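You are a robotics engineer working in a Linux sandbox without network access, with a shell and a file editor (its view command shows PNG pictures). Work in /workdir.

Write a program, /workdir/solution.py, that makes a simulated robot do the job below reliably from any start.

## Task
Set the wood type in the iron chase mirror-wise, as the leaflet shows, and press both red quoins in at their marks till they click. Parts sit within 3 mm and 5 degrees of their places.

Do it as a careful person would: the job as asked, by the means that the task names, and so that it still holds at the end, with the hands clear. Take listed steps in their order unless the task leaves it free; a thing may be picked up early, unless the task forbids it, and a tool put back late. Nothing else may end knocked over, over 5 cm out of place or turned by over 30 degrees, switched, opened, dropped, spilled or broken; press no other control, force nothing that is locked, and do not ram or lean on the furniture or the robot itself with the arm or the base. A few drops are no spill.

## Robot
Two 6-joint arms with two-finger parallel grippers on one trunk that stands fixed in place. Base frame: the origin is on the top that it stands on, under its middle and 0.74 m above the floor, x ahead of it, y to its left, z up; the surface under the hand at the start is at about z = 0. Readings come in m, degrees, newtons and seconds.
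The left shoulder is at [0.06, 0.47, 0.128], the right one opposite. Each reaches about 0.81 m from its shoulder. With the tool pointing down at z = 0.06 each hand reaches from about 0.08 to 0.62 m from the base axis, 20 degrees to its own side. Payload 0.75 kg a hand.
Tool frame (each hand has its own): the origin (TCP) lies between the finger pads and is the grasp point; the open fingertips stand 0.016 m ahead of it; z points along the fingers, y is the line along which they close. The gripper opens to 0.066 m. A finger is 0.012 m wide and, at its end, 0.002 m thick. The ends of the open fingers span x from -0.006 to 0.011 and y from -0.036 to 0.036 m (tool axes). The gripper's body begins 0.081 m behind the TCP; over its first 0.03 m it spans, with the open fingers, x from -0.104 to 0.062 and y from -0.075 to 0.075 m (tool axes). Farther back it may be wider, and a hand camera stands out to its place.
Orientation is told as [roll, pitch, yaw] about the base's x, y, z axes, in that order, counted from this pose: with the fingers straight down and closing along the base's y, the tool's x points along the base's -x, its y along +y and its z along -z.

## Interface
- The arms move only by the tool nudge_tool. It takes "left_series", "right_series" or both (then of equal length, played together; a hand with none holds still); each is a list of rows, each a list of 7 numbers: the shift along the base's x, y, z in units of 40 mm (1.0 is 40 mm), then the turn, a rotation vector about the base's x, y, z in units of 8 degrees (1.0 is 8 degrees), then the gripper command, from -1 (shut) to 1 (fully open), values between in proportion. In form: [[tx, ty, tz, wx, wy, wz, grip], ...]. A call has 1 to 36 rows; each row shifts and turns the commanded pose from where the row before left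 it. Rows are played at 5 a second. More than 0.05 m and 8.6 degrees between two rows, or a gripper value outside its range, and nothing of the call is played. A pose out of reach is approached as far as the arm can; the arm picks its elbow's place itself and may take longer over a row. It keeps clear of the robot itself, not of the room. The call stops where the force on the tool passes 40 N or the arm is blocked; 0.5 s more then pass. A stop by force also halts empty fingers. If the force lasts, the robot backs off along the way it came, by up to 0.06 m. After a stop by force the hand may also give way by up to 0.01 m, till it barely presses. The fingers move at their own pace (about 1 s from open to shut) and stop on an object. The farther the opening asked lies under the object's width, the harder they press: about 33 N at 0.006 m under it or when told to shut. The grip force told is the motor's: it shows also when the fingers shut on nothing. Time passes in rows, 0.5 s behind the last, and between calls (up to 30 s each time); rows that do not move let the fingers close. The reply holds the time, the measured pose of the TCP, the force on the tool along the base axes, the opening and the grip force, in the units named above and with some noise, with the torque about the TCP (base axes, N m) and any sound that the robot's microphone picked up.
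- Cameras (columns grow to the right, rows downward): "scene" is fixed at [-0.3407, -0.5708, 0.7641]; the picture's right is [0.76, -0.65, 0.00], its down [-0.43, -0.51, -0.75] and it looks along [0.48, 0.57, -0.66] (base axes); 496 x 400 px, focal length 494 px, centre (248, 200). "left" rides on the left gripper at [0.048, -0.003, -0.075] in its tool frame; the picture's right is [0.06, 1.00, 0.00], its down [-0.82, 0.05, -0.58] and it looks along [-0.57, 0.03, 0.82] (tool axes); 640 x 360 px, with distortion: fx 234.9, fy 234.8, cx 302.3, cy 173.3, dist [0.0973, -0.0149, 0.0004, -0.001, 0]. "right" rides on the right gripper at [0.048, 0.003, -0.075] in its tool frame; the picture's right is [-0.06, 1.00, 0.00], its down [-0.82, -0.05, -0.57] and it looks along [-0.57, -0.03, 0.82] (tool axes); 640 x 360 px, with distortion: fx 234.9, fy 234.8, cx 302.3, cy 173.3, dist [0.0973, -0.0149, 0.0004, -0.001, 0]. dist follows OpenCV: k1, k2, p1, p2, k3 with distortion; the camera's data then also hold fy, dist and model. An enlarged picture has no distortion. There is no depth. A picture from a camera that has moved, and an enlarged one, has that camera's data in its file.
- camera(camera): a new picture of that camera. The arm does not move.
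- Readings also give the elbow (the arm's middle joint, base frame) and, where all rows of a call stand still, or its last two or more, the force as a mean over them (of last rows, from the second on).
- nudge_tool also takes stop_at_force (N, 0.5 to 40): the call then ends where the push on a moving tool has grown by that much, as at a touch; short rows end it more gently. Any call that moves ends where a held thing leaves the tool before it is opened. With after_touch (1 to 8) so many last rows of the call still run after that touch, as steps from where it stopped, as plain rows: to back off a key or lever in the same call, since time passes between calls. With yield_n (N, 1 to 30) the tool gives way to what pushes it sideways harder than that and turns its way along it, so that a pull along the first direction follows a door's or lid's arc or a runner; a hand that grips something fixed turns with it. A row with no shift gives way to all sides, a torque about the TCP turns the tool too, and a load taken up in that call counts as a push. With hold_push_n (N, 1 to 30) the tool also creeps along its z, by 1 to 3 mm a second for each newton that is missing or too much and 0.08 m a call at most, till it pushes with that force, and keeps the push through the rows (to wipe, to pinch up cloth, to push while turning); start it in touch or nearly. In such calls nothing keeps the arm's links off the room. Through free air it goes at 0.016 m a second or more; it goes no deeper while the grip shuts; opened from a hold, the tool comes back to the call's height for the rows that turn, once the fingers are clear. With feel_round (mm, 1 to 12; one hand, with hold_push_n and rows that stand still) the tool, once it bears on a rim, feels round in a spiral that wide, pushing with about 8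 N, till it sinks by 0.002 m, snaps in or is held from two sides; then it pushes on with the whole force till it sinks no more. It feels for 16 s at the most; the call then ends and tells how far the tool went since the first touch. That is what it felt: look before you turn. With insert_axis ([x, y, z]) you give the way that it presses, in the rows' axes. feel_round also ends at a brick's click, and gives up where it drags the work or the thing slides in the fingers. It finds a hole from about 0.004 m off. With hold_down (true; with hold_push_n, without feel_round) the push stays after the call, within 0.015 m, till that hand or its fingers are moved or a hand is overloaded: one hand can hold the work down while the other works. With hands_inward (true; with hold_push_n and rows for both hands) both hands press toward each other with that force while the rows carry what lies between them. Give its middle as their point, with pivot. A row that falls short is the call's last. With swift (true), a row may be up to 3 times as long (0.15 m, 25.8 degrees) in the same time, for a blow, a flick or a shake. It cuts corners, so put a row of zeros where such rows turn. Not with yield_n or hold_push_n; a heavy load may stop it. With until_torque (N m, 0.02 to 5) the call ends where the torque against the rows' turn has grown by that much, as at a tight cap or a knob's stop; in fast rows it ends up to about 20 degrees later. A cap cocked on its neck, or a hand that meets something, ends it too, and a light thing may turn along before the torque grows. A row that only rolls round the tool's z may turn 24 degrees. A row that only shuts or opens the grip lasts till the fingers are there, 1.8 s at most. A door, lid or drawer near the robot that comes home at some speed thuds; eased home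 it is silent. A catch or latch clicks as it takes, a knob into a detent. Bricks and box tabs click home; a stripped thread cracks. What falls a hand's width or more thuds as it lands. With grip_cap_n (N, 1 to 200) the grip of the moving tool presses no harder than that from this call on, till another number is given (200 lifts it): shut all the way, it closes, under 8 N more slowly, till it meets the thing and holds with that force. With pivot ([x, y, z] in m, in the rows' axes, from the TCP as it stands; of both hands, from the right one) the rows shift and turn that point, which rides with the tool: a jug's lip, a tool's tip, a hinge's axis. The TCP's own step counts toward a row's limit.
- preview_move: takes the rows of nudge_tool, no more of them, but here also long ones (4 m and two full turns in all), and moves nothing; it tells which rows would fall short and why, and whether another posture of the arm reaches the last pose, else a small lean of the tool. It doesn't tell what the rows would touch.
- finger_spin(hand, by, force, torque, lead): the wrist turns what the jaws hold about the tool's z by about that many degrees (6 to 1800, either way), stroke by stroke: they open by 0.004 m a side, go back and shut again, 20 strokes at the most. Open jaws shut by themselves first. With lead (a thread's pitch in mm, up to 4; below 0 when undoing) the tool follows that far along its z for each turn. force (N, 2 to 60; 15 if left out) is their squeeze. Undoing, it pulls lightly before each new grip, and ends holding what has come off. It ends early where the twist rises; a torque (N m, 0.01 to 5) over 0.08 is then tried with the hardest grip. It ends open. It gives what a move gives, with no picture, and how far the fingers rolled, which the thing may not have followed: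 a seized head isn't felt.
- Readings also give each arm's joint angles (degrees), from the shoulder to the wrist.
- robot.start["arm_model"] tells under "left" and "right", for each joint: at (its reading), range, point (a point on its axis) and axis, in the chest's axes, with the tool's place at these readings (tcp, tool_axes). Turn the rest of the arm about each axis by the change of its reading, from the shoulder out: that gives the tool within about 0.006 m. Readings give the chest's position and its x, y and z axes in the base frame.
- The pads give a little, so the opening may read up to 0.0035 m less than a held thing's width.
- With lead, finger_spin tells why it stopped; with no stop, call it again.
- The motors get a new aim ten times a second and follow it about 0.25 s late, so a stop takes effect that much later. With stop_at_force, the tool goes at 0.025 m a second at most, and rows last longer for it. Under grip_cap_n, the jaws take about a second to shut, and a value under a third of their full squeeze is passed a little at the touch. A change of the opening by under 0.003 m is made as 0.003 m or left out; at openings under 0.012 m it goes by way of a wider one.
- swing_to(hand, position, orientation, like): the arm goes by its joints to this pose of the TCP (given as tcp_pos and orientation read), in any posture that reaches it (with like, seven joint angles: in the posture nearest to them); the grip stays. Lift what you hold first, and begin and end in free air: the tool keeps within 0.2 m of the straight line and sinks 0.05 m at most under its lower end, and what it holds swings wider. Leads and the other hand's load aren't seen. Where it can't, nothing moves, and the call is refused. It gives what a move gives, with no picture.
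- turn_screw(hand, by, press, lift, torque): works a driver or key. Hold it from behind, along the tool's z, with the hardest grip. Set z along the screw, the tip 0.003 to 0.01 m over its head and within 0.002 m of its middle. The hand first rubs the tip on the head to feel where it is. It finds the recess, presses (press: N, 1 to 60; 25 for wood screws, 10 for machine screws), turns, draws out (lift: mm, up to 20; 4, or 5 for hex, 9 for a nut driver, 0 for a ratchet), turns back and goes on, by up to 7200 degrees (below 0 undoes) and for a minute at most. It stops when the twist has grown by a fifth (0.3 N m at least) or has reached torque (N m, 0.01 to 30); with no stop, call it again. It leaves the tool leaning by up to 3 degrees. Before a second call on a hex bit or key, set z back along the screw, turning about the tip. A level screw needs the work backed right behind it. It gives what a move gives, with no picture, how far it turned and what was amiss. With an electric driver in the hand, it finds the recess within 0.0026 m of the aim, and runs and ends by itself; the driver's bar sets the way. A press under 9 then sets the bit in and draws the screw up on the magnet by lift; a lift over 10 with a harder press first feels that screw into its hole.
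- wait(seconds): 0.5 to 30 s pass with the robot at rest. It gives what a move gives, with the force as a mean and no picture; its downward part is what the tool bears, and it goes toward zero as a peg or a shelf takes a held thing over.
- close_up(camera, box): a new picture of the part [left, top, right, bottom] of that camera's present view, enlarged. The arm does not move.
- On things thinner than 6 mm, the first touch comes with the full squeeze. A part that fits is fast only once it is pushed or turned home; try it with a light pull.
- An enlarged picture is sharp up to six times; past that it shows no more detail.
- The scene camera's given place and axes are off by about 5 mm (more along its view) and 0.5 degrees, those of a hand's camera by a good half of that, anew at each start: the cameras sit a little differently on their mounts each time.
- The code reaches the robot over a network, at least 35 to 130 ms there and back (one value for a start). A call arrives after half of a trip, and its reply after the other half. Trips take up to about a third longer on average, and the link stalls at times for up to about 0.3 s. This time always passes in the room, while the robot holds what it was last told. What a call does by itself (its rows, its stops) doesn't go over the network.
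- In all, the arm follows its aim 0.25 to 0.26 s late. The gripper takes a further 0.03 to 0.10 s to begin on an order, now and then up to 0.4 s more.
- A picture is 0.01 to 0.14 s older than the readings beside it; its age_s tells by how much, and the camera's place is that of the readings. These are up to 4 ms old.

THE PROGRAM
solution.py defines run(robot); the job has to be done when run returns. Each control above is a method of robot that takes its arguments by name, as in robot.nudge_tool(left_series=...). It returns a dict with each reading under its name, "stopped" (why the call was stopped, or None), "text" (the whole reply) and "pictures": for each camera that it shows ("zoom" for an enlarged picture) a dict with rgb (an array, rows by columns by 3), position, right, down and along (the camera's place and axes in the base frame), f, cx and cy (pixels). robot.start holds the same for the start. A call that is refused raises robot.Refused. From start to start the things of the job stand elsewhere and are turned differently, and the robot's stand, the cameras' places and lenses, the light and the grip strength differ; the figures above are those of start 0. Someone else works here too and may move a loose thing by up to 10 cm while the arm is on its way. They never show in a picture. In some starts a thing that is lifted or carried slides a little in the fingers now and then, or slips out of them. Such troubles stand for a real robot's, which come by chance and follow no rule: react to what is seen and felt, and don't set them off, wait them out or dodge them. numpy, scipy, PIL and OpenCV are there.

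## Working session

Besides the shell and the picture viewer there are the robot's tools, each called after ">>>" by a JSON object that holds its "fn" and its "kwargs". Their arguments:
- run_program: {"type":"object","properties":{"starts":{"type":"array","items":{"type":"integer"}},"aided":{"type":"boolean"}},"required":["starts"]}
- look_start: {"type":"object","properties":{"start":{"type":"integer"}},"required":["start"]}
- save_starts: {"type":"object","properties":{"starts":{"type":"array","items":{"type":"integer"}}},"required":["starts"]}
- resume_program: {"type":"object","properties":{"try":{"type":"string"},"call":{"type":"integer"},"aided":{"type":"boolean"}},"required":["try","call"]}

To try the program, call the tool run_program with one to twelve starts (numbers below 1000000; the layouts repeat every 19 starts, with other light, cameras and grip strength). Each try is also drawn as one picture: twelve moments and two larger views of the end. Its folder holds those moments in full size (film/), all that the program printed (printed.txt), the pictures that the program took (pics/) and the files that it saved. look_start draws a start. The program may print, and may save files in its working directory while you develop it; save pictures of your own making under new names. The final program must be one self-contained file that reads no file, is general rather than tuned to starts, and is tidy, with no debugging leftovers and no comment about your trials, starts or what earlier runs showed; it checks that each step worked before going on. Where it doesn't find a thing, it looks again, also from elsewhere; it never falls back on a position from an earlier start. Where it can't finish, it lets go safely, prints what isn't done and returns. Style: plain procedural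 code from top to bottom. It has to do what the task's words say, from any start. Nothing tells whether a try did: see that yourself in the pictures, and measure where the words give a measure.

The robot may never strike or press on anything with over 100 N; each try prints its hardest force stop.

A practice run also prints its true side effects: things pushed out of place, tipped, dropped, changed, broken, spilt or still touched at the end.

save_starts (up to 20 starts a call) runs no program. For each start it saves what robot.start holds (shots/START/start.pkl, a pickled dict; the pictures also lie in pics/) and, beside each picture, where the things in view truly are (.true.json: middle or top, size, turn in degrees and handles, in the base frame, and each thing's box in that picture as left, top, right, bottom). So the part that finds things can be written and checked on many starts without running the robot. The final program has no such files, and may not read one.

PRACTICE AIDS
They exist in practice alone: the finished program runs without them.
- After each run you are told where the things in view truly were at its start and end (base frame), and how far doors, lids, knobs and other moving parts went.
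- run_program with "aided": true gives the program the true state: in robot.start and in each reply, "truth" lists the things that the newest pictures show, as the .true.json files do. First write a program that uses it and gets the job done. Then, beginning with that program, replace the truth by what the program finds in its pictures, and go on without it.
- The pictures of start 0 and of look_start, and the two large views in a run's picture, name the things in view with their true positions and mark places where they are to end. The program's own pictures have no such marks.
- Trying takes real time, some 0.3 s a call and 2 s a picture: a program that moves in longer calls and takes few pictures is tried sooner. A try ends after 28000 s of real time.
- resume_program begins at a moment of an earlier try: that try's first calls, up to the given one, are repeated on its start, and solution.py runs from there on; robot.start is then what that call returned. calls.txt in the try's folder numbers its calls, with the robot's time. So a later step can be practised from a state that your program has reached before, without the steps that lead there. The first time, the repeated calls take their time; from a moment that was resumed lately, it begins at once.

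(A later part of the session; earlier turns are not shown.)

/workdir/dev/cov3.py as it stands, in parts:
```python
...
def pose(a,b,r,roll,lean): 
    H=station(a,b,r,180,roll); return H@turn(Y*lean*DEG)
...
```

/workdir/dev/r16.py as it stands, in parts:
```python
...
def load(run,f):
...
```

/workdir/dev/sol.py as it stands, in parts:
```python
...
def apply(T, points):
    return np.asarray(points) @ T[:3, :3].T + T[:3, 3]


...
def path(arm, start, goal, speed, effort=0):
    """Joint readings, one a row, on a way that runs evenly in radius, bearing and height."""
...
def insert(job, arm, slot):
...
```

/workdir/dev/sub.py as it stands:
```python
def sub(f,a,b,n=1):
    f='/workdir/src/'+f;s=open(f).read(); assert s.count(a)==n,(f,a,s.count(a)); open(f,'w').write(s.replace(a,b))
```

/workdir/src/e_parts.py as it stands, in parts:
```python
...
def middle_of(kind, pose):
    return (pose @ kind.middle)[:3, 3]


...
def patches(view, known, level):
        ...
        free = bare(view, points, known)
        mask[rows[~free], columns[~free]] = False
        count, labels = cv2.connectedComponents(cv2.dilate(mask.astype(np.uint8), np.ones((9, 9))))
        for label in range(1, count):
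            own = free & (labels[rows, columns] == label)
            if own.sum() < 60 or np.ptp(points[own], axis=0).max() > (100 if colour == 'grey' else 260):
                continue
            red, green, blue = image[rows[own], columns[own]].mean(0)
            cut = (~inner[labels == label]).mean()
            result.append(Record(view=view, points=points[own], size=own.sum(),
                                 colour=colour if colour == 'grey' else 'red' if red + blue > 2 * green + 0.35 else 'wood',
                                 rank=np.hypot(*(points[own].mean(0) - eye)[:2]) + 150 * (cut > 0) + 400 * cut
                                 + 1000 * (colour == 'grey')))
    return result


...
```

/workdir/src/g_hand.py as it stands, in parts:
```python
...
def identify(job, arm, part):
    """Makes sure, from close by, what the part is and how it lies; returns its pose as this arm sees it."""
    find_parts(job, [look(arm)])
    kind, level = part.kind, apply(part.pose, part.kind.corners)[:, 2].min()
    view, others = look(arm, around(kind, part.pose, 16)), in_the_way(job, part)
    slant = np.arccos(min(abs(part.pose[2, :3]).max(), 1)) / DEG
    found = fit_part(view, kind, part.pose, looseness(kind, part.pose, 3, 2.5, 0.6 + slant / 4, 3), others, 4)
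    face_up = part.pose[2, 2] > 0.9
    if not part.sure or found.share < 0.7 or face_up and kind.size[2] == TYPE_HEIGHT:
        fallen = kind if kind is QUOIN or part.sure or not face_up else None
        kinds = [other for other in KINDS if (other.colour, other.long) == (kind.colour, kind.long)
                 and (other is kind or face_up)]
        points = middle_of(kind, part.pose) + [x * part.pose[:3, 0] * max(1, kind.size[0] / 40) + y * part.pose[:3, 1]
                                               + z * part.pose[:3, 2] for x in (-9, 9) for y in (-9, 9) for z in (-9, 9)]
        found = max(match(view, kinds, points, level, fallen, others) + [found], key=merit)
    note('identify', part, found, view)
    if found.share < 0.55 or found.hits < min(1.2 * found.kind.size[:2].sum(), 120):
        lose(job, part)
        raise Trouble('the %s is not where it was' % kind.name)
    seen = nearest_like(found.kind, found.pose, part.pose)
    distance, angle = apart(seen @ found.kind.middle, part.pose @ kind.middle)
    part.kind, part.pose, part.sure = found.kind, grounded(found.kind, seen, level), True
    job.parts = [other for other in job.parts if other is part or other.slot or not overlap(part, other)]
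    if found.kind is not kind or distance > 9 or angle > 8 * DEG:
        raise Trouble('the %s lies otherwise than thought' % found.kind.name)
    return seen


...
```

View /workdir/view/ends.png

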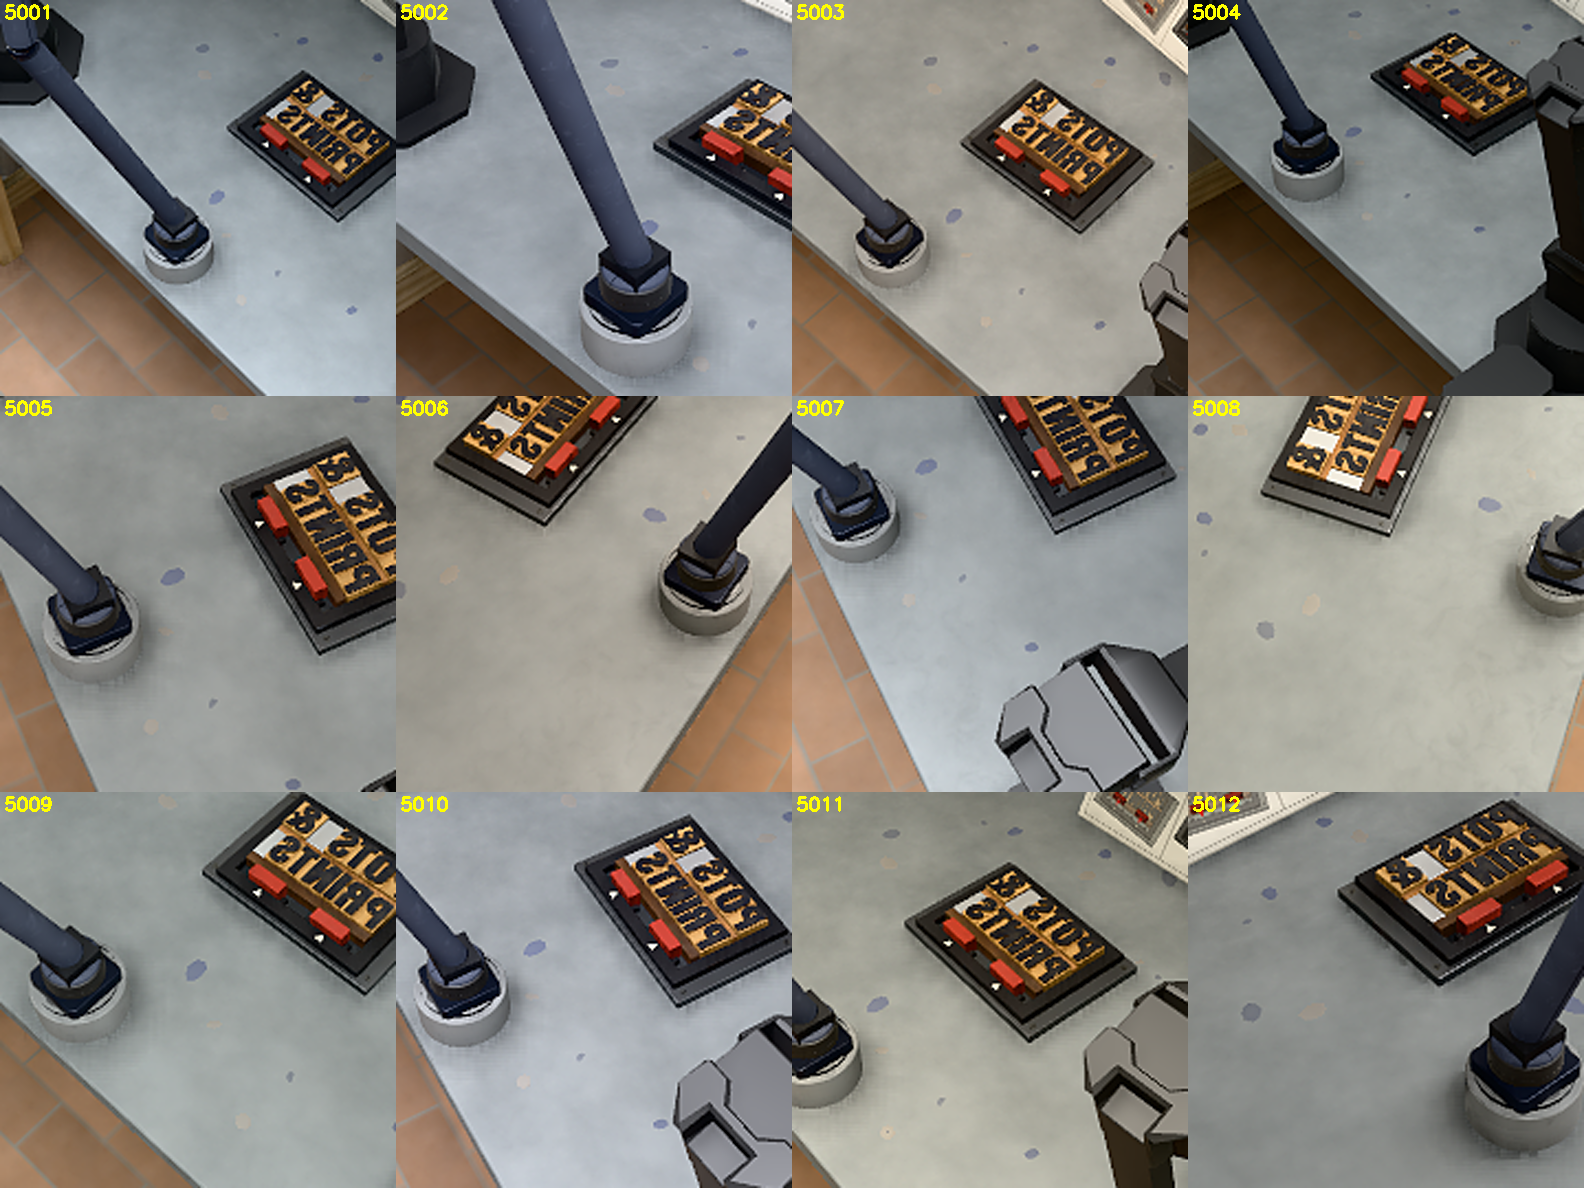

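```bash
cd /workdir; cp -r src src_v8; python3 - <<'EOF'
import sys
sys.path.insert(0,'dev')
from sub import sub
sub('e_parts.py', """            cut = (~inner[labels == label]).mean()
            result.append(Record(view=view, points=points[own], size=own.sum(),
                                 colour=colour if colour == 'grey' else 'red' if red + blue > 2 * green + 0.35 else 'wood',
""", """            hue = colour if colour == 'grey' else 'red' if red + blue > 2 * green + 0.35 else 'wood'
            cut = (~inner[labels == label]).mean()
            result.append(Record(view=view, points=points[own], size=own.sum(), colour=hue,
""")
sub('g_hand.py', """        points = middle_of(kind, part.pose) + [x * part.pose[:3, 0] * max(1, kind.size[0] / 40) + y * part.pose[:3, 1]
                                               + z * part.pose[:3, 2] for x in (-9, 9) for y in (-9, 9) for z in (-9, 9)]
""", """        points = apply(part.pose @ kind.middle, [(x * max(1, kind.size[0] / 40), y, z)
                                                 for x in (-9, 9) for y in (-9, 9) for z in (-9, 9)])
""")
EOF
dev/build.sh dev/t4.py; cat dev/t4.py; cat dev/lg.sh
```

```text
import sys; sys.path.insert(0,'/workdir/dev')
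import hooks, dbg
dbg.attach(globals())
#!/bin/bash
# lg.sh run from to
awk -v a=$2 -v b=$3 '{n=substr($1,2,length($1)-2)+0; if(n>=a&&n<=b) print}' /workdir/runs/$1/dbg.txt | sed 's/     / /; s/letter //; s/share //; s/strain/st/' | cut -c1-${4:-135}
```

>>> {"fn": "run_program", "kwargs": {"starts": [5005,5013,5014,5015,5016,5017,5018,5019,5020,5021,5022,5023]}}

```text
start 5005: the program ran to its end; ended at 1243 s after 658 calls; force stops 0; side effects: none; picture: runs/047_start5005/film.png
truly, at the start (base frame, m): letter p block middle [0.268, -0.215, 0.012], turned 152.0 degrees; letter o block middle [0.328, 0.3, 0.012], turned 130.0 degrees; letter t block middle [0.384, -0.184, 0.012], turned -60.0 degrees; letter s block middle [0.158, 0.315, 0.012], turned -119.0 degrees; wide spacer middle [0.032, 0.276, 0.008], turned -137.0 degrees; ampersand block middle [0.111, -0.129, 0.012], turned 51.0 degrees; thin reglet middle [0.185, 0.215, 0.008], turned -17.0 degrees; letter p block middle [0.458, 0.118, 0.012], turned -16.0 degrees; letter r block middle [0.107, -0.223, 0.012], turned -137.0 degrees; letter i block middle [0.317, 0.202, 0.012], turned -82.0 degrees; letter n block middle [0.461, -0.22, 0.012], turned -104.0 degrees; letter t block middle [0.22, 0.382, 0.012], turned -86.0 degrees; letter s block middle [0.388, -0.276, 0.012], turned 159.0 degrees; narrow spacer middle [0.392, 0.191, 0.008], turned -87.0 degrees; thick reglet middle [0.473, -0.013, 0.008], turned 95.0 degrees; wedge quoin middle [0.393, 0.116, 0.008], turned -86.0 degrees
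truly, at the end (base frame, m): letter p block middle [0.325, -0.072, 0.024], turned -90.0 degrees; letter o block middle [0.325, -0.042, 0.024], turned -90.0 degrees; letter t block middle [0.325, -0.014, 0.024], turned -90.0 degrees; letter s block middle [0.274, 0.057, 0.024], turned -90.0 degrees; wide spacer middle [0.325, 0.038, 0.02], turned 90.0 degrees; ampersand block middle [0.325, 0.068, 0.024], turned -90.0 degrees; thin reglet middle [0.3, 0.0, 0.02], turned 90.0 degrees; letter p block middle [0.274, -0.072, 0.024], turned -90.0 degrees; letter r block middle [0.274, -0.043, 0.024], turned -90.0 degrees; letter i block middle [0.274, -0.022, 0.024], turned -90.0 degrees; letter n block middle [0.274, 0.002, 0.024], turned -90.0 degrees; letter t block middle [0.274, 0.031, 0.024], turned -90.0 degrees; letter s block middle [0.325, 0.012, 0.024], turned -90.0 degrees; narrow spacer middle [0.274, 0.078, 0.02], turned 90.0 degrees; thick reglet middle [0.247, 0.0, 0.02], turned 90.0 degrees; wedge quoin middle [0.232, 0.045, 0.023], turned 90.0 degrees
[658] The forme is set, and both quoins have clicked home.

start 5013: the program ran to its end; ended at 1457 s after 766 calls; force stops 0; side effects: none; picture: runs/047_start5013/film.png
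truly, at the start (base frame, m): letter p block middle [0.13, -0.197, 0.012], turned 88.0 degrees; letter o block middle [0.122, 0.1, 0.012], turned -49.0 degrees; letter t block middle [0.115, -0.305, 0.012], turned -69.0 degrees; letter s block middle [0.097, 0.327, 0.012], turned 110.0 degrees; wide spacer middle [0.447, 0.375, 0.008], turned 76.0 degrees; ampersand block middle [0.117, 0.196, 0.012], turned 128.0 degrees; thin reglet middle [0.292, 0.524, 0.008], turned 142.0 degrees; letter p block middle [0.454, 0.304, 0.012], turned 20.0 degrees; letter r block middle [0.409, -0.06, 0.012], turned -22.0 degrees; letter i block middle [0.318, -0.045, 0.012], turned -8.0 degrees; letter n block middle [0.117, -0.091, 0.012], turned 134.0 degrees; letter t block middle [0.334, 0.377, 0.012], turned 86.0 degrees; letter s block middle [0.216, -0.092, 0.012], turned -120.0 degrees; narrow spacer middle [0.298, 0.292, 0.008], turned -112.0 degrees; thick reglet middle [0.314, -0.167, 0.008], turned 70.0 degrees; wedge quoin middle [0.422, 0.229, 0.008], turned -176.0 degrees
truly, at the end (base frame, m): letter p block middle [0.325, 0.028, 0.024], turned -90.0 degrees; letter o block middle [0.325, 0.058, 0.024], turned 90.0 degrees; letter t block middle [0.274, 0.131, 0.024], turned -90.0 degrees; letter s block middle [0.274, 0.157, 0.024], turned -90.0 degrees; wide spacer middle [0.325, 0.137, 0.02], turned -90.0 degrees; ampersand block middle [0.325, 0.168, 0.024], turned -90.0 degrees; thin reglet middle [0.3, 0.1, 0.02], turned 90.0 degrees; letter p block middle [0.274, 0.028, 0.024], turned -90.0 degrees; letter r block middle [0.274, 0.057, 0.024], turned -90.0 degrees; letter i block middle [0.274, 0.078, 0.024], turned -90.0 degrees; letter n block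 middle [0.274, 0.102, 0.024], turned -90.0 degrees; letter t block middle [0.325, 0.086, 0.024], turned -90.0 degrees; letter s block middle [0.325, 0.111, 0.024], turned -90.0 degrees; narrow spacer middle [0.274, 0.178, 0.02], turned 90.0 degrees; thick reglet middle [0.247, 0.1, 0.02], turned 90.0 degrees; wedge quoin middle [0.232, 0.055, 0.023], turned 90.0 degrees
[416] Trouble: the letter N lies otherwise than thought
[766] The forme is set, and both quoins have clicked home.

start 5014: the program ran to its end; ended at 1208 s after 672 calls; force stops 0; side effects: none; picture: runs/047_start5014/film.png
truly, at the start (base frame, m): letter p block middle [0.362, -0.17, 0.012], turned 151.0 degrees; letter o block middle [0.29, 0.303, 0.012], turned -13.0 degrees; letter t block middle [0.069, 0.125, 0.012], turned 49.0 degrees; letter s block middle [0.414, 0.402, 0.012], turned 37.0 degrees; wide spacer middle [0.311, 0.219, 0.008], turned 139.0 degrees; ampersand block middle [0.429, -0.205, 0.012], turned 170.0 degrees; thin reglet middle [0.171, 0.23, 0.008], turned 7.0 degrees; letter p block middle [0.193, 0.448, 0.012], turned -27.0 degrees; letter r block middle [0.274, -0.209, 0.012], turned 33.0 degrees; letter i block middle [0.122, 0.017, 0.012], turned -172.0 degrees; letter n block middle [0.292, -0.135, 0.012], turned -123.0 degrees; letter t block middle [0.186, 0.348, 0.012], turned -167.0 degrees; letter s block middle [0.08, -0.05, 0.012], turned -120.0 degrees; narrow spacer middle [0.043, 0.243, 0.008], turned -97.0 degrees; thick reglet middle [0.435, -0.033, 0.008], turned -93.0 degrees; wedge quoin middle [0.388, 0.072, 0.011], turned -105.0 degrees
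truly, at the end (base frame, m): letter p block middle [0.275, -0.022, 0.024], turned -90.0 degrees; letter o block middle [0.275, 0.008, 0.024], turned -90.0 degrees; letter t block middle [0.275, 0.036, 0.024], turned -90.0 degrees; letter s block middle [0.224, 0.107, 0.024], turned -90.0 degrees; wide spacer middle [0.275, 0.087, 0.02], turned 90.0 degrees; ampersand block middle [0.275, 0.118, 0.024], turned -90.0 degrees; thin reglet middle [0.25, 0.05, 0.02], turned 90.0 degrees; letter p block middle [0.224, -0.022, 0.024], turned -90.0 degrees; letter r block middle [0.224, 0.007, 0.024], turned -90.0 degrees; letter i block middle [0.224, 0.029, 0.024], turned -90.0 degrees; letter n block middle [0.224, 0.052, 0.024], turned -90.0 degrees; letter t block middle [0.224, 0.081, 0.024], turned -90.0 degrees; letter s block middle [0.275, 0.061, 0.024], turned -90.0 degrees; narrow spacer middle [0.224, 0.128, 0.02], turned -90.0 degrees; thick reglet middle [0.197, 0.05, 0.02], turned -90.0 degrees; wedge quoin middle [0.182, 0.095, 0.023], turned 90.0 degrees
[324] Trouble: the narrow spacer is not where it was
[672] The forme is set, and both quoins have clicked home.

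start 5015: the program ran to its end; ended at 1382 s after 750 calls; force stops 0; side effects: none; picture: runs/047_start5015/film.png
truly, at the start (base frame, m): letter p block middle [0.46, -0.183, 0.012], turned 90.0 degrees; letter o block middle [0.209, 0.149, 0.012], turned 21.0 degrees; letter s block middle [0.344, 0.21, 0.012], turned 120.0 degrees; wide spacer middle [0.335, 0.352, 0.008], turned 84.0 degrees; ampersand block middle [0.249, -0.208, 0.012], turned -13.0 degrees; thin reglet middle [0.103, 0.03, 0.008], turned 70.0 degrees; letter p block middle [0.061, 0.338, 0.012], turned -102.0 degrees; letter r block middle [0.21, -0.311, 0.012], turned -113.0 degrees; letter i block middle [0.407, 0.013, 0.012], turned 24.0 degrees; letter n block middle [0.423, -0.333, 0.012], turned -103.0 degrees; letter t block middle [0.266, 0.298, 0.012], turned 133.0 degrees; letter s block middle [0.08, -0.093, 0.012], turned -104.0 degrees; narrow spacer middle [0.22, 0.207, 0.008], turned 62.0 degrees; thick reglet middle [0.38, -0.207, 0.008], turned 79.0 degrees; wedge quoin middle [0.435, 0.138, 0.008], turned -106.0 degrees; wedge quoin middle [0.45, -0.072, 0.008], turned 113.0 degrees
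truly, at the end (base frame, m): letter p block middle [0.325, -0.072, 0.024], turned -90.0 degrees; letter o block middle [0.325, -0.043, 0.024], turned 90.0 degrees; letter t block middle [0.325, -0.015, 0.024], turned -90.0 degrees; letter s block middle [0.325, 0.011, 0.024], turned -90.0 degrees; wide spacer middle [0.325, 0.037, 0.02], turned -90.0 degrees; ampersand block middle [0.325, 0.068, 0.024], turned -90.0 degrees; thin reglet middle [0.3, 0.0, 0.02], turned 90.0 degrees; letter p block middle [0.274, -0.072, 0.024], turned -90.0 degrees; letter r block middle [0.274, -0.043, 0.024], turned -90.0 degrees; letter i block middle [0.274, -0.022, 0.024], turned -90.0 degrees; letter n block middle [0.274, 0.002, 0.024], turned -90.0 degrees; letter t block middle [0.274, 0.031, 0.024], turned -90.0 degrees; letter s block middle [0.274, 0.057, 0.024], turned -90.0 degrees; narrow spacer middle [0.274, 0.078, 0.02], turned -90.0 degrees; thick reglet middle [0.247, 0.0, 0.02], turned -90.0 degrees; wedge quoin middle [0.232, -0.045, 0.023], turned 90.0 degrees
[412] Trouble: the letter N lies otherwise than thought
[750] The forme is set, and both quoins have clicked home.

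start 5016: the program ran to its end; ended at 1277 s after 675 calls; force stops 0; side effects: none; picture: runs/047_start5016/film.png
truly, at the start (base frame, m): letter p block middle [0.109, -0.023, 0.012], turned 157.0 degrees; letter o block middle [0.318, 0.181, 0.012], turned 28.0 degrees; letter t block middle [0.366, -0.162, 0.012], turned 69.0 degrees; letter s block middle [0.446, 0.377, 0.012], turned -167.0 degrees; wide spacer middle [0.424, 0.047, 0.008], turned -162.0 degrees; ampersand block middle [0.289, -0.214, 0.012], turned 163.0 degrees; thin reglet middle [0.266, 0.317, 0.008], turned 141.0 degrees; letter p block middle [0.014, 0.31, 0.012], turned 65.0 degrees; letter r block middle [0.504, -0.312, 0.012], turned 177.0 degrees; letter i block middle [0.159, 0.295, 0.012], turned -111.0 degrees; letter n block middle [0.158, -0.152, 0.012], turned -13.0 degrees; letter t block middle [0.097, 0.174, 0.012], turned 144.0 degrees; letter s block middle [0.326, -0.283, 0.012], turned 133.0 degrees; narrow spacer middle [0.147, 0.074, 0.008], turned 179.0 degrees; thick reglet middle [0.056, -0.241, 0.008], turned -98.0 degrees; wedge quoin middle [0.385, 0.152, 0.008], turned -175.0 degrees
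truly, at the end (base frame, m): letter p block middle [0.325, -0.072, 0.024], turned -90.0 degrees; letter o block middle [0.325, -0.042, 0.024], turned 90.0 degrees; letter t block middle [0.325, -0.014, 0.024], turned -90.0 degrees; letter s block middle [0.274, 0.057, 0.024], turned -90.0 degrees; wide spacer middle [0.325, 0.037, 0.02], turned -90.0 degrees; ampersand block middle [0.325, 0.068, 0.024], turned -90.0 degrees; thin reglet middle [0.3, 0.0, 0.02], turned 90.0 degrees; letter p block middle [0.274, -0.072, 0.024], turned -90.0 degrees; letter r block middle [0.274, -0.043, 0.024], turned -90.0 degrees; letter i block middle [0.274, -0.021, 0.024], turned 90.0 degrees; letter n block middle [0.274, 0.002, 0.024], turned -90.0 degrees; letter t block middle [0.274, 0.031, 0.024], turned -90.0 degrees; letter s block middle [0.325, 0.011, 0.024], turned -90.0 degrees; narrow spacer middle [0.274, 0.078, 0.02], turned 90.0 degrees; thick reglet middle [0.247, 0.0, 0.02], turned -90.0 degrees; wedge quoin middle [0.232, 0.045, 0.023], turned 90.0 degrees
[675] The forme is set, and both quoins have clicked home.

start 5017: the program ran to its end; ended at 1355 s after 703 calls; force stops 0; side effects: none; picture: runs/047_start5017/film.png
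truly, at the start (base frame, m): letter p block middle [0.139, -0.233, 0.012], turned -25.0 degrees; letter o block middle [0.191, 0.216, 0.012], turned 89.0 degrees; letter t block middle [0.452, -0.183, 0.012], turned 75.0 degrees; letter s block middle [0.035, 0.294, 0.012], turned -61.0 degrees; wide spacer middle [0.335, 0.281, 0.008], turned 119.0 degrees; ampersand block middle [0.174, -0.119, 0.012], turned 169.0 degrees; thin reglet middle [0.403, 0.249, 0.008], turned 90.0 degrees; letter p block middle [0.305, 0.199, 0.012], turned -90.0 degrees; letter r block middle [0.148, 0.0, 0.012], turned 123.0 degrees; letter i block middle [0.273, 0.293, 0.012], turned -33.0 degrees; letter n block middle [0.454, -0.032, 0.012], turned 158.0 degrees; letter t block middle [0.048, 0.106, 0.012], turned 30.0 degrees; letter s block middle [0.21, -0.272, 0.012], turned 113.0 degrees; narrow spacer middle [0.082, 0.216, 0.008], turned -137.0 degrees; thick reglet middle [0.416, -0.308, 0.008], turned 169.0 degrees; wedge quoin middle [0.43, 0.098, 0.008], turned -100.0 degrees
truly, at the end (base frame, m): letter p block middle [0.325, -0.072, 0.024], turned -90.0 degrees; letter o block middle [0.325, -0.042, 0.024], turned 90.0 degrees; letter t block middle [0.325, -0.014, 0.024], turned -90.0 degrees; letter s block middle [0.274, 0.057, 0.024], turned -90.0 degrees; wide spacer middle [0.325, 0.037, 0.02], turned 90.0 degrees; ampersand block middle [0.325, 0.068, 0.024], turned -90.0 degrees; thin reglet middle [0.3, 0.0, 0.02], turned 90.0 degrees; letter p block middle [0.274, -0.072, 0.024], turned -90.0 degrees; letter r block middle [0.274, -0.043, 0.024], turned -90.0 degrees; letter i block middle [0.274, -0.021, 0.024], turned -90.0 degrees; letter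 n block middle [0.274, 0.002, 0.024], turned -90.0 degrees; letter t block middle [0.274, 0.031, 0.024], turned -90.0 degrees; letter s block middle [0.325, 0.011, 0.024], turned -90.0 degrees; narrow spacer middle [0.274, 0.078, 0.02], turned -90.0 degrees; thick reglet middle [0.247, 0.0, 0.02], turned -90.0 degrees; wedge quoin middle [0.232, 0.045, 0.023], turned 90.0 degrees
[309] Trouble: the narrow spacer is not where it was
[703] The forme is set, and both quoins have clicked home.

start 5018: the program ran to its end; ended at 1314 s after 681 calls; force stops 0; side effects: none; picture: runs/047_start5018/film.png
truly, at the start (base frame, m): letter p block middle [0.448, -0.219, 0.012], turned 69.0 degrees; letter o block middle [0.323, 0.286, 0.012], turned 79.0 degrees; letter t block middle [0.093, -0.188, 0.012], turned -149.0 degrees; letter s block middle [0.175, 0.159, 0.012], turned -116.0 degrees; wide spacer middle [0.449, 0.076, 0.008], turned 168.0 degrees; ampersand block middle [0.479, -0.011, 0.012], turned -33.0 degrees; thin reglet middle [0.365, 0.193, 0.008], turned 39.0 degrees; letter p block middle [0.135, 0.297, 0.012], turned -143.0 degrees; letter r block middle [0.16, -0.331, 0.012], turned 9.0 degrees; letter i block middle [0.239, 0.253, 0.012], turned 145.0 degrees; letter n block middle [0.123, -0.01, 0.012], turned -165.0 degrees; letter t block middle [0.478, 0.175, 0.012], turned -30.0 degrees; letter s block middle [0.317, -0.298, 0.012], turned 150.0 degrees; narrow spacer middle [0.128, 0.097, 0.008], turned 71.0 degrees; thick reglet middle [0.378, -0.316, 0.008], turned -98.0 degrees; wedge quoin middle [0.413, -0.042, 0.008], turned 129.0 degrees
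truly, at the end (base frame, m): letter p block middle [0.325, -0.072, 0.024], turned -90.0 degrees; letter o block middle [0.325, -0.042, 0.024], turned 90.0 degrees; letter t block middle [0.274, 0.031, 0.024], turned -90.0 degrees; letter s block middle [0.325, 0.012, 0.024], turned -90.0 degrees; wide spacer middle [0.325, 0.038, 0.02], turned -90.0 degrees; ampersand block middle [0.325, 0.068, 0.024], turned -90.0 degrees; thin reglet middle [0.3, 0.0, 0.02], turned 90.0 degrees; letter p block middle [0.274, -0.072, 0.024], turned -90.0 degrees; letter r block middle [0.274, -0.043, 0.024], turned -90.0 degrees; letter i block middle [0.274, -0.021, 0.024], turned 90.0 degrees; letter n block middle [0.274, 0.002, 0.024], turned -90.0 degrees; letter t block middle [0.325, -0.014, 0.024], turned -90.0 degrees; letter s block middle [0.274, 0.057, 0.024], turned -90.0 degrees; narrow spacer middle [0.274, 0.078, 0.02], turned 90.0 degrees; thick reglet middle [0.247, 0.0, 0.02], turned -90.0 degrees; wedge quoin middle [0.232, 0.045, 0.023], turned 90.0 degrees
[681] The forme is set, and both quoins have clicked home.

start 5019: the program ran to its end; ended at 1333 s after 723 calls; force stops 0; side effects: none; picture: runs/047_start5019/film.png
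truly, at the start (base frame, m): letter p block middle [0.402, 0.0, 0.012], turned -166.0 degrees; letter o block middle [0.256, -0.187, 0.012], turned 82.0 degrees; letter t block middle [0.029, -0.251, 0.012], turned 1.0 degrees; letter s block middle [0.258, 0.451, 0.012], turned -44.0 degrees; wide spacer middle [0.34, 0.256, 0.008], turned 25.0 degrees; ampersand block middle [0.467, -0.056, 0.012], turned 140.0 degrees; thin reglet middle [0.169, 0.196, 0.008], turned -144.0 degrees; letter p block middle [0.043, 0.31, 0.012], turned -30.0 degrees; letter r block middle [0.526, -0.254, 0.012], turned -118.0 degrees; letter i block middle [0.132, -0.018, 0.012], turned 99.0 degrees; letter n block middle [0.046, -0.161, 0.012], turned -177.0 degrees; letter t block middle [0.345, 0.19, 0.012], turned 0.0 degrees; letter s block middle [0.299, -0.292, 0.012], turned 43.0 degrees; narrow spacer middle [0.397, 0.294, 0.008], turned -141.0 degrees; thick reglet middle [0.383, -0.261, 0.008], turned 84.0 degrees; wedge quoin middle [0.438, 0.173, 0.008], turned 149.0 degrees
truly, at the end (base frame, m): letter p block middle [0.325, -0.072, 0.024], turned -90.0 degrees; letter o block middle [0.325, -0.042, 0.024], turned 90.0 degrees; letter t block middle [0.274, 0.031, 0.024], turned -90.0 degrees; letter s block middle [0.274, 0.057, 0.024], turned -90.0 degrees; wide spacer middle [0.325, 0.038, 0.02], turned -90.0 degrees; ampersand block middle [0.325, 0.068, 0.024], turned -90.0 degrees; thin reglet middle [0.3, 0.0, 0.02], turned -90.0 degrees; letter p block middle [0.274, -0.072, 0.024], turned -90.0 degrees; letter r block middle [0.274, -0.043, 0.024], turned -90.0 degrees; letter i block middle [0.274, -0.021, 0.024], turned 90.0 degrees; letter n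 block middle [0.274, 0.002, 0.024], turned -90.0 degrees; letter t block middle [0.325, -0.014, 0.024], turned -90.0 degrees; letter s block middle [0.325, 0.011, 0.024], turned -90.0 degrees; narrow spacer middle [0.274, 0.078, 0.02], turned 90.0 degrees; thick reglet middle [0.247, 0.0, 0.02], turned 90.0 degrees; wedge quoin middle [0.232, 0.045, 0.023], turned 90.0 degrees
[723] The forme is set, and both quoins have clicked home.

start 5020: the program ran to its end; ended at 1337 s after 697 calls; force stops 0; side effects: none; picture: runs/047_start5020/film.png
truly, at the start (base frame, m): letter p block middle [0.118, -0.015, 0.012], turned -54.0 degrees; letter o block middle [0.428, 0.399, 0.012], turned 123.0 degrees; letter t block middle [0.465, -0.147, 0.012], turned 57.0 degrees; letter s block middle [0.065, 0.125, 0.012], turned 108.0 degrees; wide spacer middle [0.46, 0.136, 0.008], turned -43.0 degrees; ampersand block middle [0.238, -0.27, 0.012], turned -114.0 degrees; thin reglet middle [0.281, 0.341, 0.008], turned 180.0 degrees; letter p block middle [0.26, 0.246, 0.012], turned 31.0 degrees; letter r block middle [0.464, -0.281, 0.012], turned -45.0 degrees; letter i block middle [0.392, 0.229, 0.012], turned 163.0 degrees; letter n block middle [0.27, -0.183, 0.012], turned -63.0 degrees; letter t block middle [0.315, 0.392, 0.012], turned -26.0 degrees; letter s block middle [0.161, -0.091, 0.012], turned 13.0 degrees; narrow spacer middle [0.135, 0.081, 0.008], turned -140.0 degrees; thick reglet middle [0.36, -0.261, 0.008], turned -83.0 degrees; wedge quoin middle [0.411, 0.053, 0.008], turned -64.0 degrees
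truly, at the end (base frame, m): letter p block middle [0.325, -0.072, 0.024], turned -90.0 degrees; letter o block middle [0.325, -0.042, 0.024], turned 90.0 degrees; letter t block middle [0.325, -0.014, 0.024], turned -90.0 degrees; letter s block middle [0.274, 0.057, 0.024], turned -90.0 degrees; wide spacer middle [0.325, 0.038, 0.02], turned -90.0 degrees; ampersand block middle [0.325, 0.068, 0.024], turned -90.0 degrees; thin reglet middle [0.3, 0.0, 0.02], turned 90.0 degrees; letter p block middle [0.274, -0.072, 0.024], turned -90.0 degrees; letter r block middle [0.274, -0.043, 0.024], turned -90.0 degrees; letter i block middle [0.274, -0.021, 0.024], turned 90.0 degrees; letter n block middle [0.274, 0.002, 0.024], turned -90.0 degrees; letter t block middle [0.274, 0.031, 0.024], turned -90.0 degrees; letter s block middle [0.325, 0.012, 0.024], turned -90.0 degrees; narrow spacer middle [0.274, 0.078, 0.02], turned 90.0 degrees; thick reglet middle [0.247, 0.0, 0.02], turned 90.0 degrees; wedge quoin middle [0.232, 0.045, 0.023], turned 90.0 degrees
[213] Trouble: the letter O is not where it was
[697] The forme is set, and both quoins have clicked home.

start 5021: the program ran to its end; ended at 1325 s after 710 calls; force stops 0; side effects: none; picture: runs/047_start5021/film.png
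truly, at the start (base frame, m): letter p block middle [0.223, -0.188, 0.012], turned 102.0 degrees; letter o block middle [0.253, 0.351, 0.012], turned 111.0 degrees; letter t block middle [0.368, -0.101, 0.012], turned -67.0 degrees; letter s block middle [0.061, 0.271, 0.012], turned 98.0 degrees; wide spacer middle [0.232, 0.272, 0.008], turned 72.0 degrees; ampersand block middle [0.418, 0.11, 0.012], turned -18.0 degrees; thin reglet middle [0.38, 0.316, 0.008], turned -93.0 degrees; letter p block middle [0.244, 0.536, 0.012], turned 77.0 degrees; letter r block middle [0.124, -0.024, 0.012], turned -13.0 degrees; letter i block middle [0.456, 0.244, 0.012], turned -125.0 degrees; letter n block middle [0.449, -0.059, 0.012], turned 56.0 degrees; letter t block middle [0.148, 0.115, 0.012], turned -70.0 degrees; letter s block middle [0.133, -0.175, 0.012], turned -33.0 degrees; narrow spacer middle [0.335, 0.381, 0.008], turned 20.0 degrees; thick reglet middle [0.458, -0.222, 0.008], turned 44.0 degrees; wedge quoin middle [0.455, 0.175, 0.008], turned -154.0 degrees
truly, at the end (base frame, m): letter p block middle [0.325, -0.022, 0.024], turned -90.0 degrees; letter o block middle [0.325, 0.008, 0.024], turned 90.0 degrees; letter t block middle [0.325, 0.036, 0.024], turned -90.0 degrees; letter s block middle [0.274, 0.107, 0.024], turned -90.0 degrees; wide spacer middle [0.325, 0.087, 0.02], turned 90.0 degrees; ampersand block middle [0.325, 0.118, 0.024], turned -90.0 degrees; thin reglet middle [0.3, 0.05, 0.02], turned -90.0 degrees; letter p block middle [0.274, -0.022, 0.024], turned -90.0 degrees; letter r block middle [0.274, 0.006, 0.024], turned -90.0 degrees; letter i block middle [0.274, 0.029, 0.024], turned 90.0 degrees; letter n block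 middle [0.274, 0.052, 0.024], turned -90.0 degrees; letter t block middle [0.274, 0.081, 0.024], turned -90.0 degrees; letter s block middle [0.325, 0.061, 0.024], turned -90.0 degrees; narrow spacer middle [0.274, 0.128, 0.02], turned 90.0 degrees; thick reglet middle [0.247, 0.05, 0.02], turned 90.0 degrees; wedge quoin middle [0.232, 0.005, 0.023], turned 90.0 degrees
[387] Trouble: the letter N lies otherwise than thought
[710] The forme is set, and both quoins have clicked home.

start 5022: the program ran to its end; ended at 1306 s after 683 calls; force stops 0; side effects: none; picture: runs/047_start5022/film.png
truly, at the start (base frame, m): letter p block middle [0.458, -0.266, 0.012], turned -179.0 degrees; letter o block middle [0.176, 0.303, 0.012], turned -3.0 degrees; letter t block middle [0.252, -0.237, 0.012], turned -179.0 degrees; letter s block middle [0.446, 0.303, 0.012], turned 95.0 degrees; wide spacer middle [0.413, 0.37, 0.008], turned -107.0 degrees; ampersand block middle [0.069, -0.199, 0.012], turned -66.0 degrees; thin reglet middle [0.428, 0.182, 0.008], turned 63.0 degrees; letter p block middle [0.109, -0.092, 0.012], turned 138.0 degrees; letter r block middle [0.451, -0.346, 0.012], turned -142.0 degrees; letter i block middle [0.365, 0.298, 0.012], turned 78.0 degrees; letter n block middle [0.165, -0.266, 0.012], turned 104.0 degrees; letter t block middle [0.096, 0.257, 0.012], turned 26.0 degrees; letter s block middle [0.163, -0.175, 0.012], turned 61.0 degrees; narrow spacer middle [0.319, 0.369, 0.008], turned -131.0 degrees; thick reglet middle [0.338, -0.294, 0.008], turned -76.0 degrees; wedge quoin middle [0.433, -0.048, 0.008], turned -132.0 degrees
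truly, at the end (base frame, m): letter p block middle [0.325, -0.122, 0.024], turned -90.0 degrees; letter o block middle [0.325, -0.092, 0.024], turned 90.0 degrees; letter t block middle [0.325, -0.064, 0.024], turned -90.0 degrees; letter s block middle [0.274, 0.007, 0.024], turned -90.0 degrees; wide spacer middle [0.325, -0.013, 0.02], turned 90.0 degrees; ampersand block middle [0.325, 0.018, 0.024], turned -90.0 degrees; thin reglet middle [0.3, -0.05, 0.02], turned 90.0 degrees; letter p block middle [0.274, -0.122, 0.024], turned -90.0 degrees; letter r block middle [0.274, -0.093, 0.024], turned -90.0 degrees; letter i block middle [0.274, -0.071, 0.024], turned 90.0 degrees; letter n block middle [0.274, -0.048, 0.024], turned -90.0 degrees; letter t block middle [0.274, -0.019, 0.024], turned -90.0 degrees; letter s block middle [0.325, -0.039, 0.024], turned -90.0 degrees; narrow spacer middle [0.274, 0.028, 0.02], turned -90.0 degrees; thick reglet middle [0.247, -0.05, 0.02], turned -90.0 degrees; wedge quoin middle [0.232, -0.005, 0.023], turned -90.0 degrees
[243] Trouble: the letter P is not where it was
[683] The forme is set, and both quoins have clicked home.

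start 5023: the program ran to its end; ended at 1365 s after 725 calls; force stops 0; side effects: none; picture: runs/047_start5023/film.png
truly, at the start (base frame, m): letter p block middle [0.06, -0.328, 0.012], turned -147.0 degrees; letter o block middle [0.33, 0.422, 0.012], turned 82.0 degrees; letter t block middle [0.085, -0.223, 0.012], turned 150.0 degrees; letter s block middle [0.336, 0.201, 0.012], turned -8.0 degrees; wide spacer middle [0.464, -0.028, 0.008], turned -72.0 degrees; ampersand block middle [0.122, -0.143, 0.012], turned 111.0 degrees; thin reglet middle [0.396, 0.339, 0.008], turned -92.0 degrees; letter p block middle [0.148, 0.372, 0.012], turned 16.0 degrees; letter r block middle [0.48, -0.199, 0.012], turned 143.0 degrees; letter i block middle [0.158, 0.014, 0.012], turned 3.0 degrees; letter n block middle [0.362, -0.237, 0.012], turned -4.0 degrees; letter t block middle [0.445, 0.237, 0.012], turned 148.0 degrees; letter s block middle [0.258, -0.256, 0.012], turned 171.0 degrees; narrow spacer middle [0.241, 0.247, 0.008], turned -70.0 degrees; thick reglet middle [0.36, -0.318, 0.008], turned -3.0 degrees; wedge quoin middle [0.494, 0.097, 0.008], turned 75.0 degrees
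truly, at the end (base frame, m): letter p block middle [0.325, -0.072, 0.024], turned -90.0 degrees; letter o block middle [0.325, -0.042, 0.024], turned -90.0 degrees; letter t block middle [0.274, 0.031, 0.024], turned -90.0 degrees; letter s block middle [0.325, 0.011, 0.024], turned -90.0 degrees; wide spacer middle [0.325, 0.038, 0.02], turned -90.0 degrees; ampersand block middle [0.325, 0.068, 0.024], turned -90.0 degrees; thin reglet middle [0.3, 0.0, 0.02], turned 90.0 degrees; letter p block middle [0.274, -0.072, 0.024], turned -90.0 degrees; letter r block middle [0.274, -0.043, 0.024], turned -90.0 degrees; letter i block middle [0.274, -0.021, 0.024], turned -90.0 degrees; letter n block middle [0.274, 0.002, 0.024], turned -90.0 degrees; letter t block middle [0.325, -0.014, 0.024], turned -90.0 degrees; letter s block middle [0.274, 0.057, 0.024], turned -90.0 degrees; narrow spacer middle [0.274, 0.078, 0.02], turned -90.0 degrees; thick reglet middle [0.247, 0.0, 0.02], turned 90.0 degrees; wedge quoin middle [0.232, -0.045, 0.023], turned 90.0 degrees
[725] The forme is set, and both quoins have clicked home.
```

```bash
cd /workdir; tail -3 solution.py; ls runs | tail -3; ls runs/046_start5005/pics | tail -6; cat > dev/track.py <<'EOF'
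import sys, glob, json, os
d='runs/'+sys.argv[1]
for f in sorted(glob.glob(d+'/pics/*.json')):
    if 'true' in f: continue
    j=json.load(open(f)); n=os.path.basename(f)
    if int(sys.argv[2])<=int(n[:3])<=int(sys.argv[3]):
        print(n[:-5], [round(v*1000) for v in j['position']], end=' | ')
EOF
python3 dev/track.py 046_start5005 60 999; echo; tail -150 runs/046_start5005/calls.txt | awk '{printf "%s:%s%s ", $1, $2, substr($4,1,1)}'
```

```text
import sys; sys.path.insert(0,'/workdir/dev')
import hooks, dbg
dbg.attach(globals())
047_start5021
047_start5022
047_start5023
734_right.json
734_right.png
752_zoom.json
752_zoom.png
754_zoom.json
754_zoom.png
060_right [197, -442, 270] | 062_right [206, -404, 280] | 065_right [150, -340, 282] | 067_right [26, -240, 280] | 070_right [162, -198, 271] | 072_right [135, -161, 271] | 075_right [151, -178, 271] | 077_right [319, -192, 270] | 079_right [405, -153, 271] | 082_right [438, -191, 271] | 084_right [364, -152, 272] | 087_right [381, -122, 271] | 089_right [365, -332, 270] | 092_right [406, -401, 272] | 094_right [329, -411, 272] | 097_right [464, -522, 282] | 101_left [227, 97, 250] | 103_left [150, 200, 231] | 105_left [254, 145, 205] | 108_left [190, -17, 199] | 110_left [302, 24, 208] | 113_left [271, 30, 185] | 115_left [190, 157, 182] | 117_left [219, 53, 237] | 121_right [227, -116, 251] | 123_right [142, -212, 227] | 126_right [259, -157, 216] | 128_right [199, 3, 210] | 131_right [310, -46, 201] | 133_right [282, -48, 183] | 135_right [194, -169, 188] | 137_right [227, -72, 229] | 142_right [90, -154, 156] | 143_zoom [90, -154, 156] | 145_zoom [88, -153, 131] | 149_zoom [91, -152, 156] | 152_zoom [320, 88, 156] | 153_right [320, 88, 156] | 167_right [320, 92, 169] | 168_zoom [320, 92, 169] | 171_left [9, 244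, 138] | 172_zoom [9, 244, 138] | 175_zoom [7, 244, 113] | 179_zoom [10, 246, 138] | 181_zoom [320, 72, 147] | 182_left [320, 72, 147] | 195_left [319, 75, 159] | 196_zoom [319, 75, 159] | 200_right [346, -262, 151] | 201_zoom [346, -262, 151] | 203_zoom [347, -261, 124] | 207_zoom [346, -261, 149] | 209_zoom [317, -41, 150] | 210_right [317, -41, 150] | 224_right [317, -36, 157] | 225_zoom [317, -36, 157] | 227_right [404, -227, 148] | 228_zoom [404, -227, 148] | 231_zoom [405, -229, 123] | 235_zoom [404, -228, 147] | 237_zoom [316, -67, 150] | 238_right [316, -67, 150] | 248_right [316, -64, 159] | 249_zoom [316, -64, 159] | 252_left [315, 316, 158] | 253_zoom [315, 316, 158] | 255_zoom [315, 319, 133] | 259_zoom [316, 319, 158] | 262_zoom [317, -80, 148] | 263_left [317, -80, 148] | 273_left [317, -75, 157] | 274_zoom [317, -75, 157] | 278_right [230, -197, 148] | 279_zoom [230, -197, 148] | 281_zoom [229, -194, 124] | 285_zoom [230, -194, 150] | 287_zoom [316, -124, 150] | 288_right [316, -124, 150] | 300_right [317, -118, 159] | 301_zoom [317, -118, 159] | 304_left [102, 246, 161] | 305_zoom [102, 246, 161] | 307_left [148, 230, 114] | 311_left [150, 230, 138] | 314_left [285, 41, 147] | 315_left [285, 41, 147] | 325_left [284, 40, 155] | 326_left [284, 40, 155] | 328_left [238, 37, 148] | 339_zoom [277, -23, 231] | 342_left [394, 142, 136] | 343_zoom [394, 142, 136] | 345_zoom [393, 139, 113] | 350_zoom [394, 140, 138] | 352_zoom [269, 115, 148] | 353_left [269, 115, 148] | 365_left [270, 119, 158] | 366_zoom [270, 119, 158] | 369_left [189, 353, 152] | 370_zoom [189, 353, 152] | 372_zoom [188, 353, 126] | 376_zoom [190, 351, 151] | 378_zoom [268, 92, 149] | 379_left [268, 92, 149] | 391_left [271, 98, 160] | 392_zoom [271, 98, 160] | 395_left [224, 425, 151] | 396_zoom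 [224, 425, 151] | 398_zoom [224, 427, 127] | 402_zoom [226, 426, 153] | 404_zoom [269, 67, 152] | 405_left [269, 67, 152] | 414_left [267, 72, 158] | 415_zoom [267, 72, 158] | 419_right [444, -264, 148] | 420_zoom [444, -264, 148] | 422_zoom [445, -265, 122] | 428_zoom [448, -265, 150] | 430_zoom [264, -51, 152] | 431_right [264, -51, 152] | 440_right [263, -46, 159] | 441_zoom [263, -46, 159] | 445_left [324, 154, 142] | 446_zoom [324, 154, 142] | 448_zoom [324, 154, 118] | 454_zoom [324, 155, 143] | 456_zoom [266, 14, 149] | 457_left [266, 14, 149] | 472_left [266, 20, 162] | 473_zoom [266, 20, 162] | 476_right [70, -257, 148] | 477_zoom [70, -256, 148] | 479_zoom [69, -255, 123] | 484_zoom [70, -254, 149] | 486_zoom [264, -98, 151] | 487_right [264, -98, 151] | 496_right [262, -92, 161] | 497_zoom [262, -92, 161] | 501_left [400, 127, 135] | 502_zoom [400, 127, 135] | 504_zoom [401, 128, 112] | 508_zoom [402, 129, 137] | 510_zoom [263, -22, 141] | 511_left [263, -22, 141] | 523_left [266, -15, 148] | 524_zoom [266, -15, 148] | 528_right [197, -47, 143] | 570_zoom [230, -4, 233] | 573_right [473, 0, 159] | 574_zoom [473, 0, 159] | 576_right [473, 2, 132] | 582_right [473, 2, 162] | 587_right [94, -99, 152] | 588_right [94, -99, 152] | 597_right [23, -185, 168] | 598_zoom [23, -185, 168] | 600_right [51, -146, 122] | 605_right [52, -147, 147] | 607_right [225, -48, 154] | 608_right [225, -48, 154] | 619_right [223, -48, 156] | 620_right [223, -48, 156] | 623_left [191, 39, 148] | 633_zoom [205, -6, 222] | 636_left [388, 105, 159] | 637_zoom [388, 105, 159] | 639_zoom [390, 103, 134] | 643_zoom [390, 104, 158] | 646_left [321, 153, 89] | 647_zoom [321, 153, 89] | 656_right [378, -95, 161] | 657_zoom [378, -95, 161] | 659_zoom [378, -93, 136] | 663_zoom [377, -92, 161] |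 666_zoom [256, 50, 160] | 667_right [256, 50, 160] | 683_right [187, -213, 157] | 684_zoom [187, -213, 157] | 692_left [456, 192, 150] | 693_zoom [456, 192, 150] | 696_zoom [454, 188, 127] | 700_zoom [455, 190, 152] | 702_zoom [276, 49, 152] | 703_left [276, 49, 152] | 722_right [198, -225, 150] | 723_zoom [198, -224, 150] | 725_zoom [198, -226, 125] | 730_zoom [199, -225, 150] | 733_zoom [272, -43, 151] | 734_right [272, -43, 151] | 752_zoom [280, -22, 231] | 754_zoom [229, -3, 231] | 
552:1035.2n 553:1035.2c 554:1038.5n 555:1038.6c 556:1038.7c 557:1040.5n 558:1042.1n 559:1044.3n 560:1046.3n 561:1048.7n 562:1050.9n 563:1052.1n 564:1053.1n 565:1055.7n 566:1057.1n 567:1057.1c 568:1057.3c 569:1062.6n 570:1068.2n 571:1068.3c 572:1069.9n 573:1071.7n 574:1073.8n 575:1076.4n 576:1079.0n 577:1081.0n 578:1083.0n 579:1088.0n 580:1088.1c 581:1096.8n 582:1097.8n 583:1097.9c 584:1098.3c 585:1100.5n 586:1100.5c 587:1102.6n 588:1104.3n 589:1106.5n 590:1106.6c 591:1114.9n 592:1116.1n 593:1116.1c 594:1116.3c 595:1118.5n 596:1120.3n 597:1121.5n 598:1122.5n 599:1125.1n 600:1126.7n 601:1130.3n 602:1134.3n 603:1134.4c 604:1134.6c 605:1136.7n 606:1136.8c 607:1138.8n 608:1140.3n 609:1142.5n 610:1142.6c 611:1149.7n 612:1149.7c 613:1149.8c 614:1151.7n 615:1153.5n 616:1155.1n 617:1157.0n 618:1159.5n 619:1162.2n 620:1164.8n 621:1167.2n 622:1169.7n 623:1172.0n 624:1174.4n 625:1176.6n 626:1178.0n 627:1180.7n 628:1184.5n 629:1184.6c 630:1184.9c 631:1187.1n 632:1188.9n 633:1190.1n 634:1191.5n 635:1194.1n 636:1200.7n 637:1208.6n 638:1208.6c 639:1208.8c 640:1210.6n 641:1210.7c 642:1212.5n 643:1214.2n 644:1216.4n 645:1216.5c 646:1220.0n 647:1220.0c 648:1220.2c 649:1222.0n 650:1223.6n 651:1225.3n 652:1226.9n 653:1228.7n 654:1230.3n 655:1232.3n 656:1234.7n 657:1237.5n 658:1240.1n 659:1242.5n 660:1243.7n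 661:1244.7n 662:1247.3n 663:1248.2n 664:1256.1n 665:1257.1n 666:1263.7n 667:1263.8c 668:1264.8c 669:1266.7n 670:1266.8c 671:1268.8n 672:1270.6n 673:1272.1n 674:1274.3n 675:1274.4c 676:1277.8n 677:1277.9c 678:1278.0c 679:1280.0n 680:1281.6n 681:1283.4n 682:1285.0n 683:1287.0n 684:1289.4n 685:1292.2n 686:1294.8n 687:1297.2n 688:1299.6n 689:1302.0n 690:1303.2n 691:1304.2n 692:1306.8n 693:1307.8n 694:1315.6n 695:1317.0n 696:1317.1c 697:1319.8n 698:1319.9c 699:1325.9n 700:1327.5n 701:1329.1n 
```

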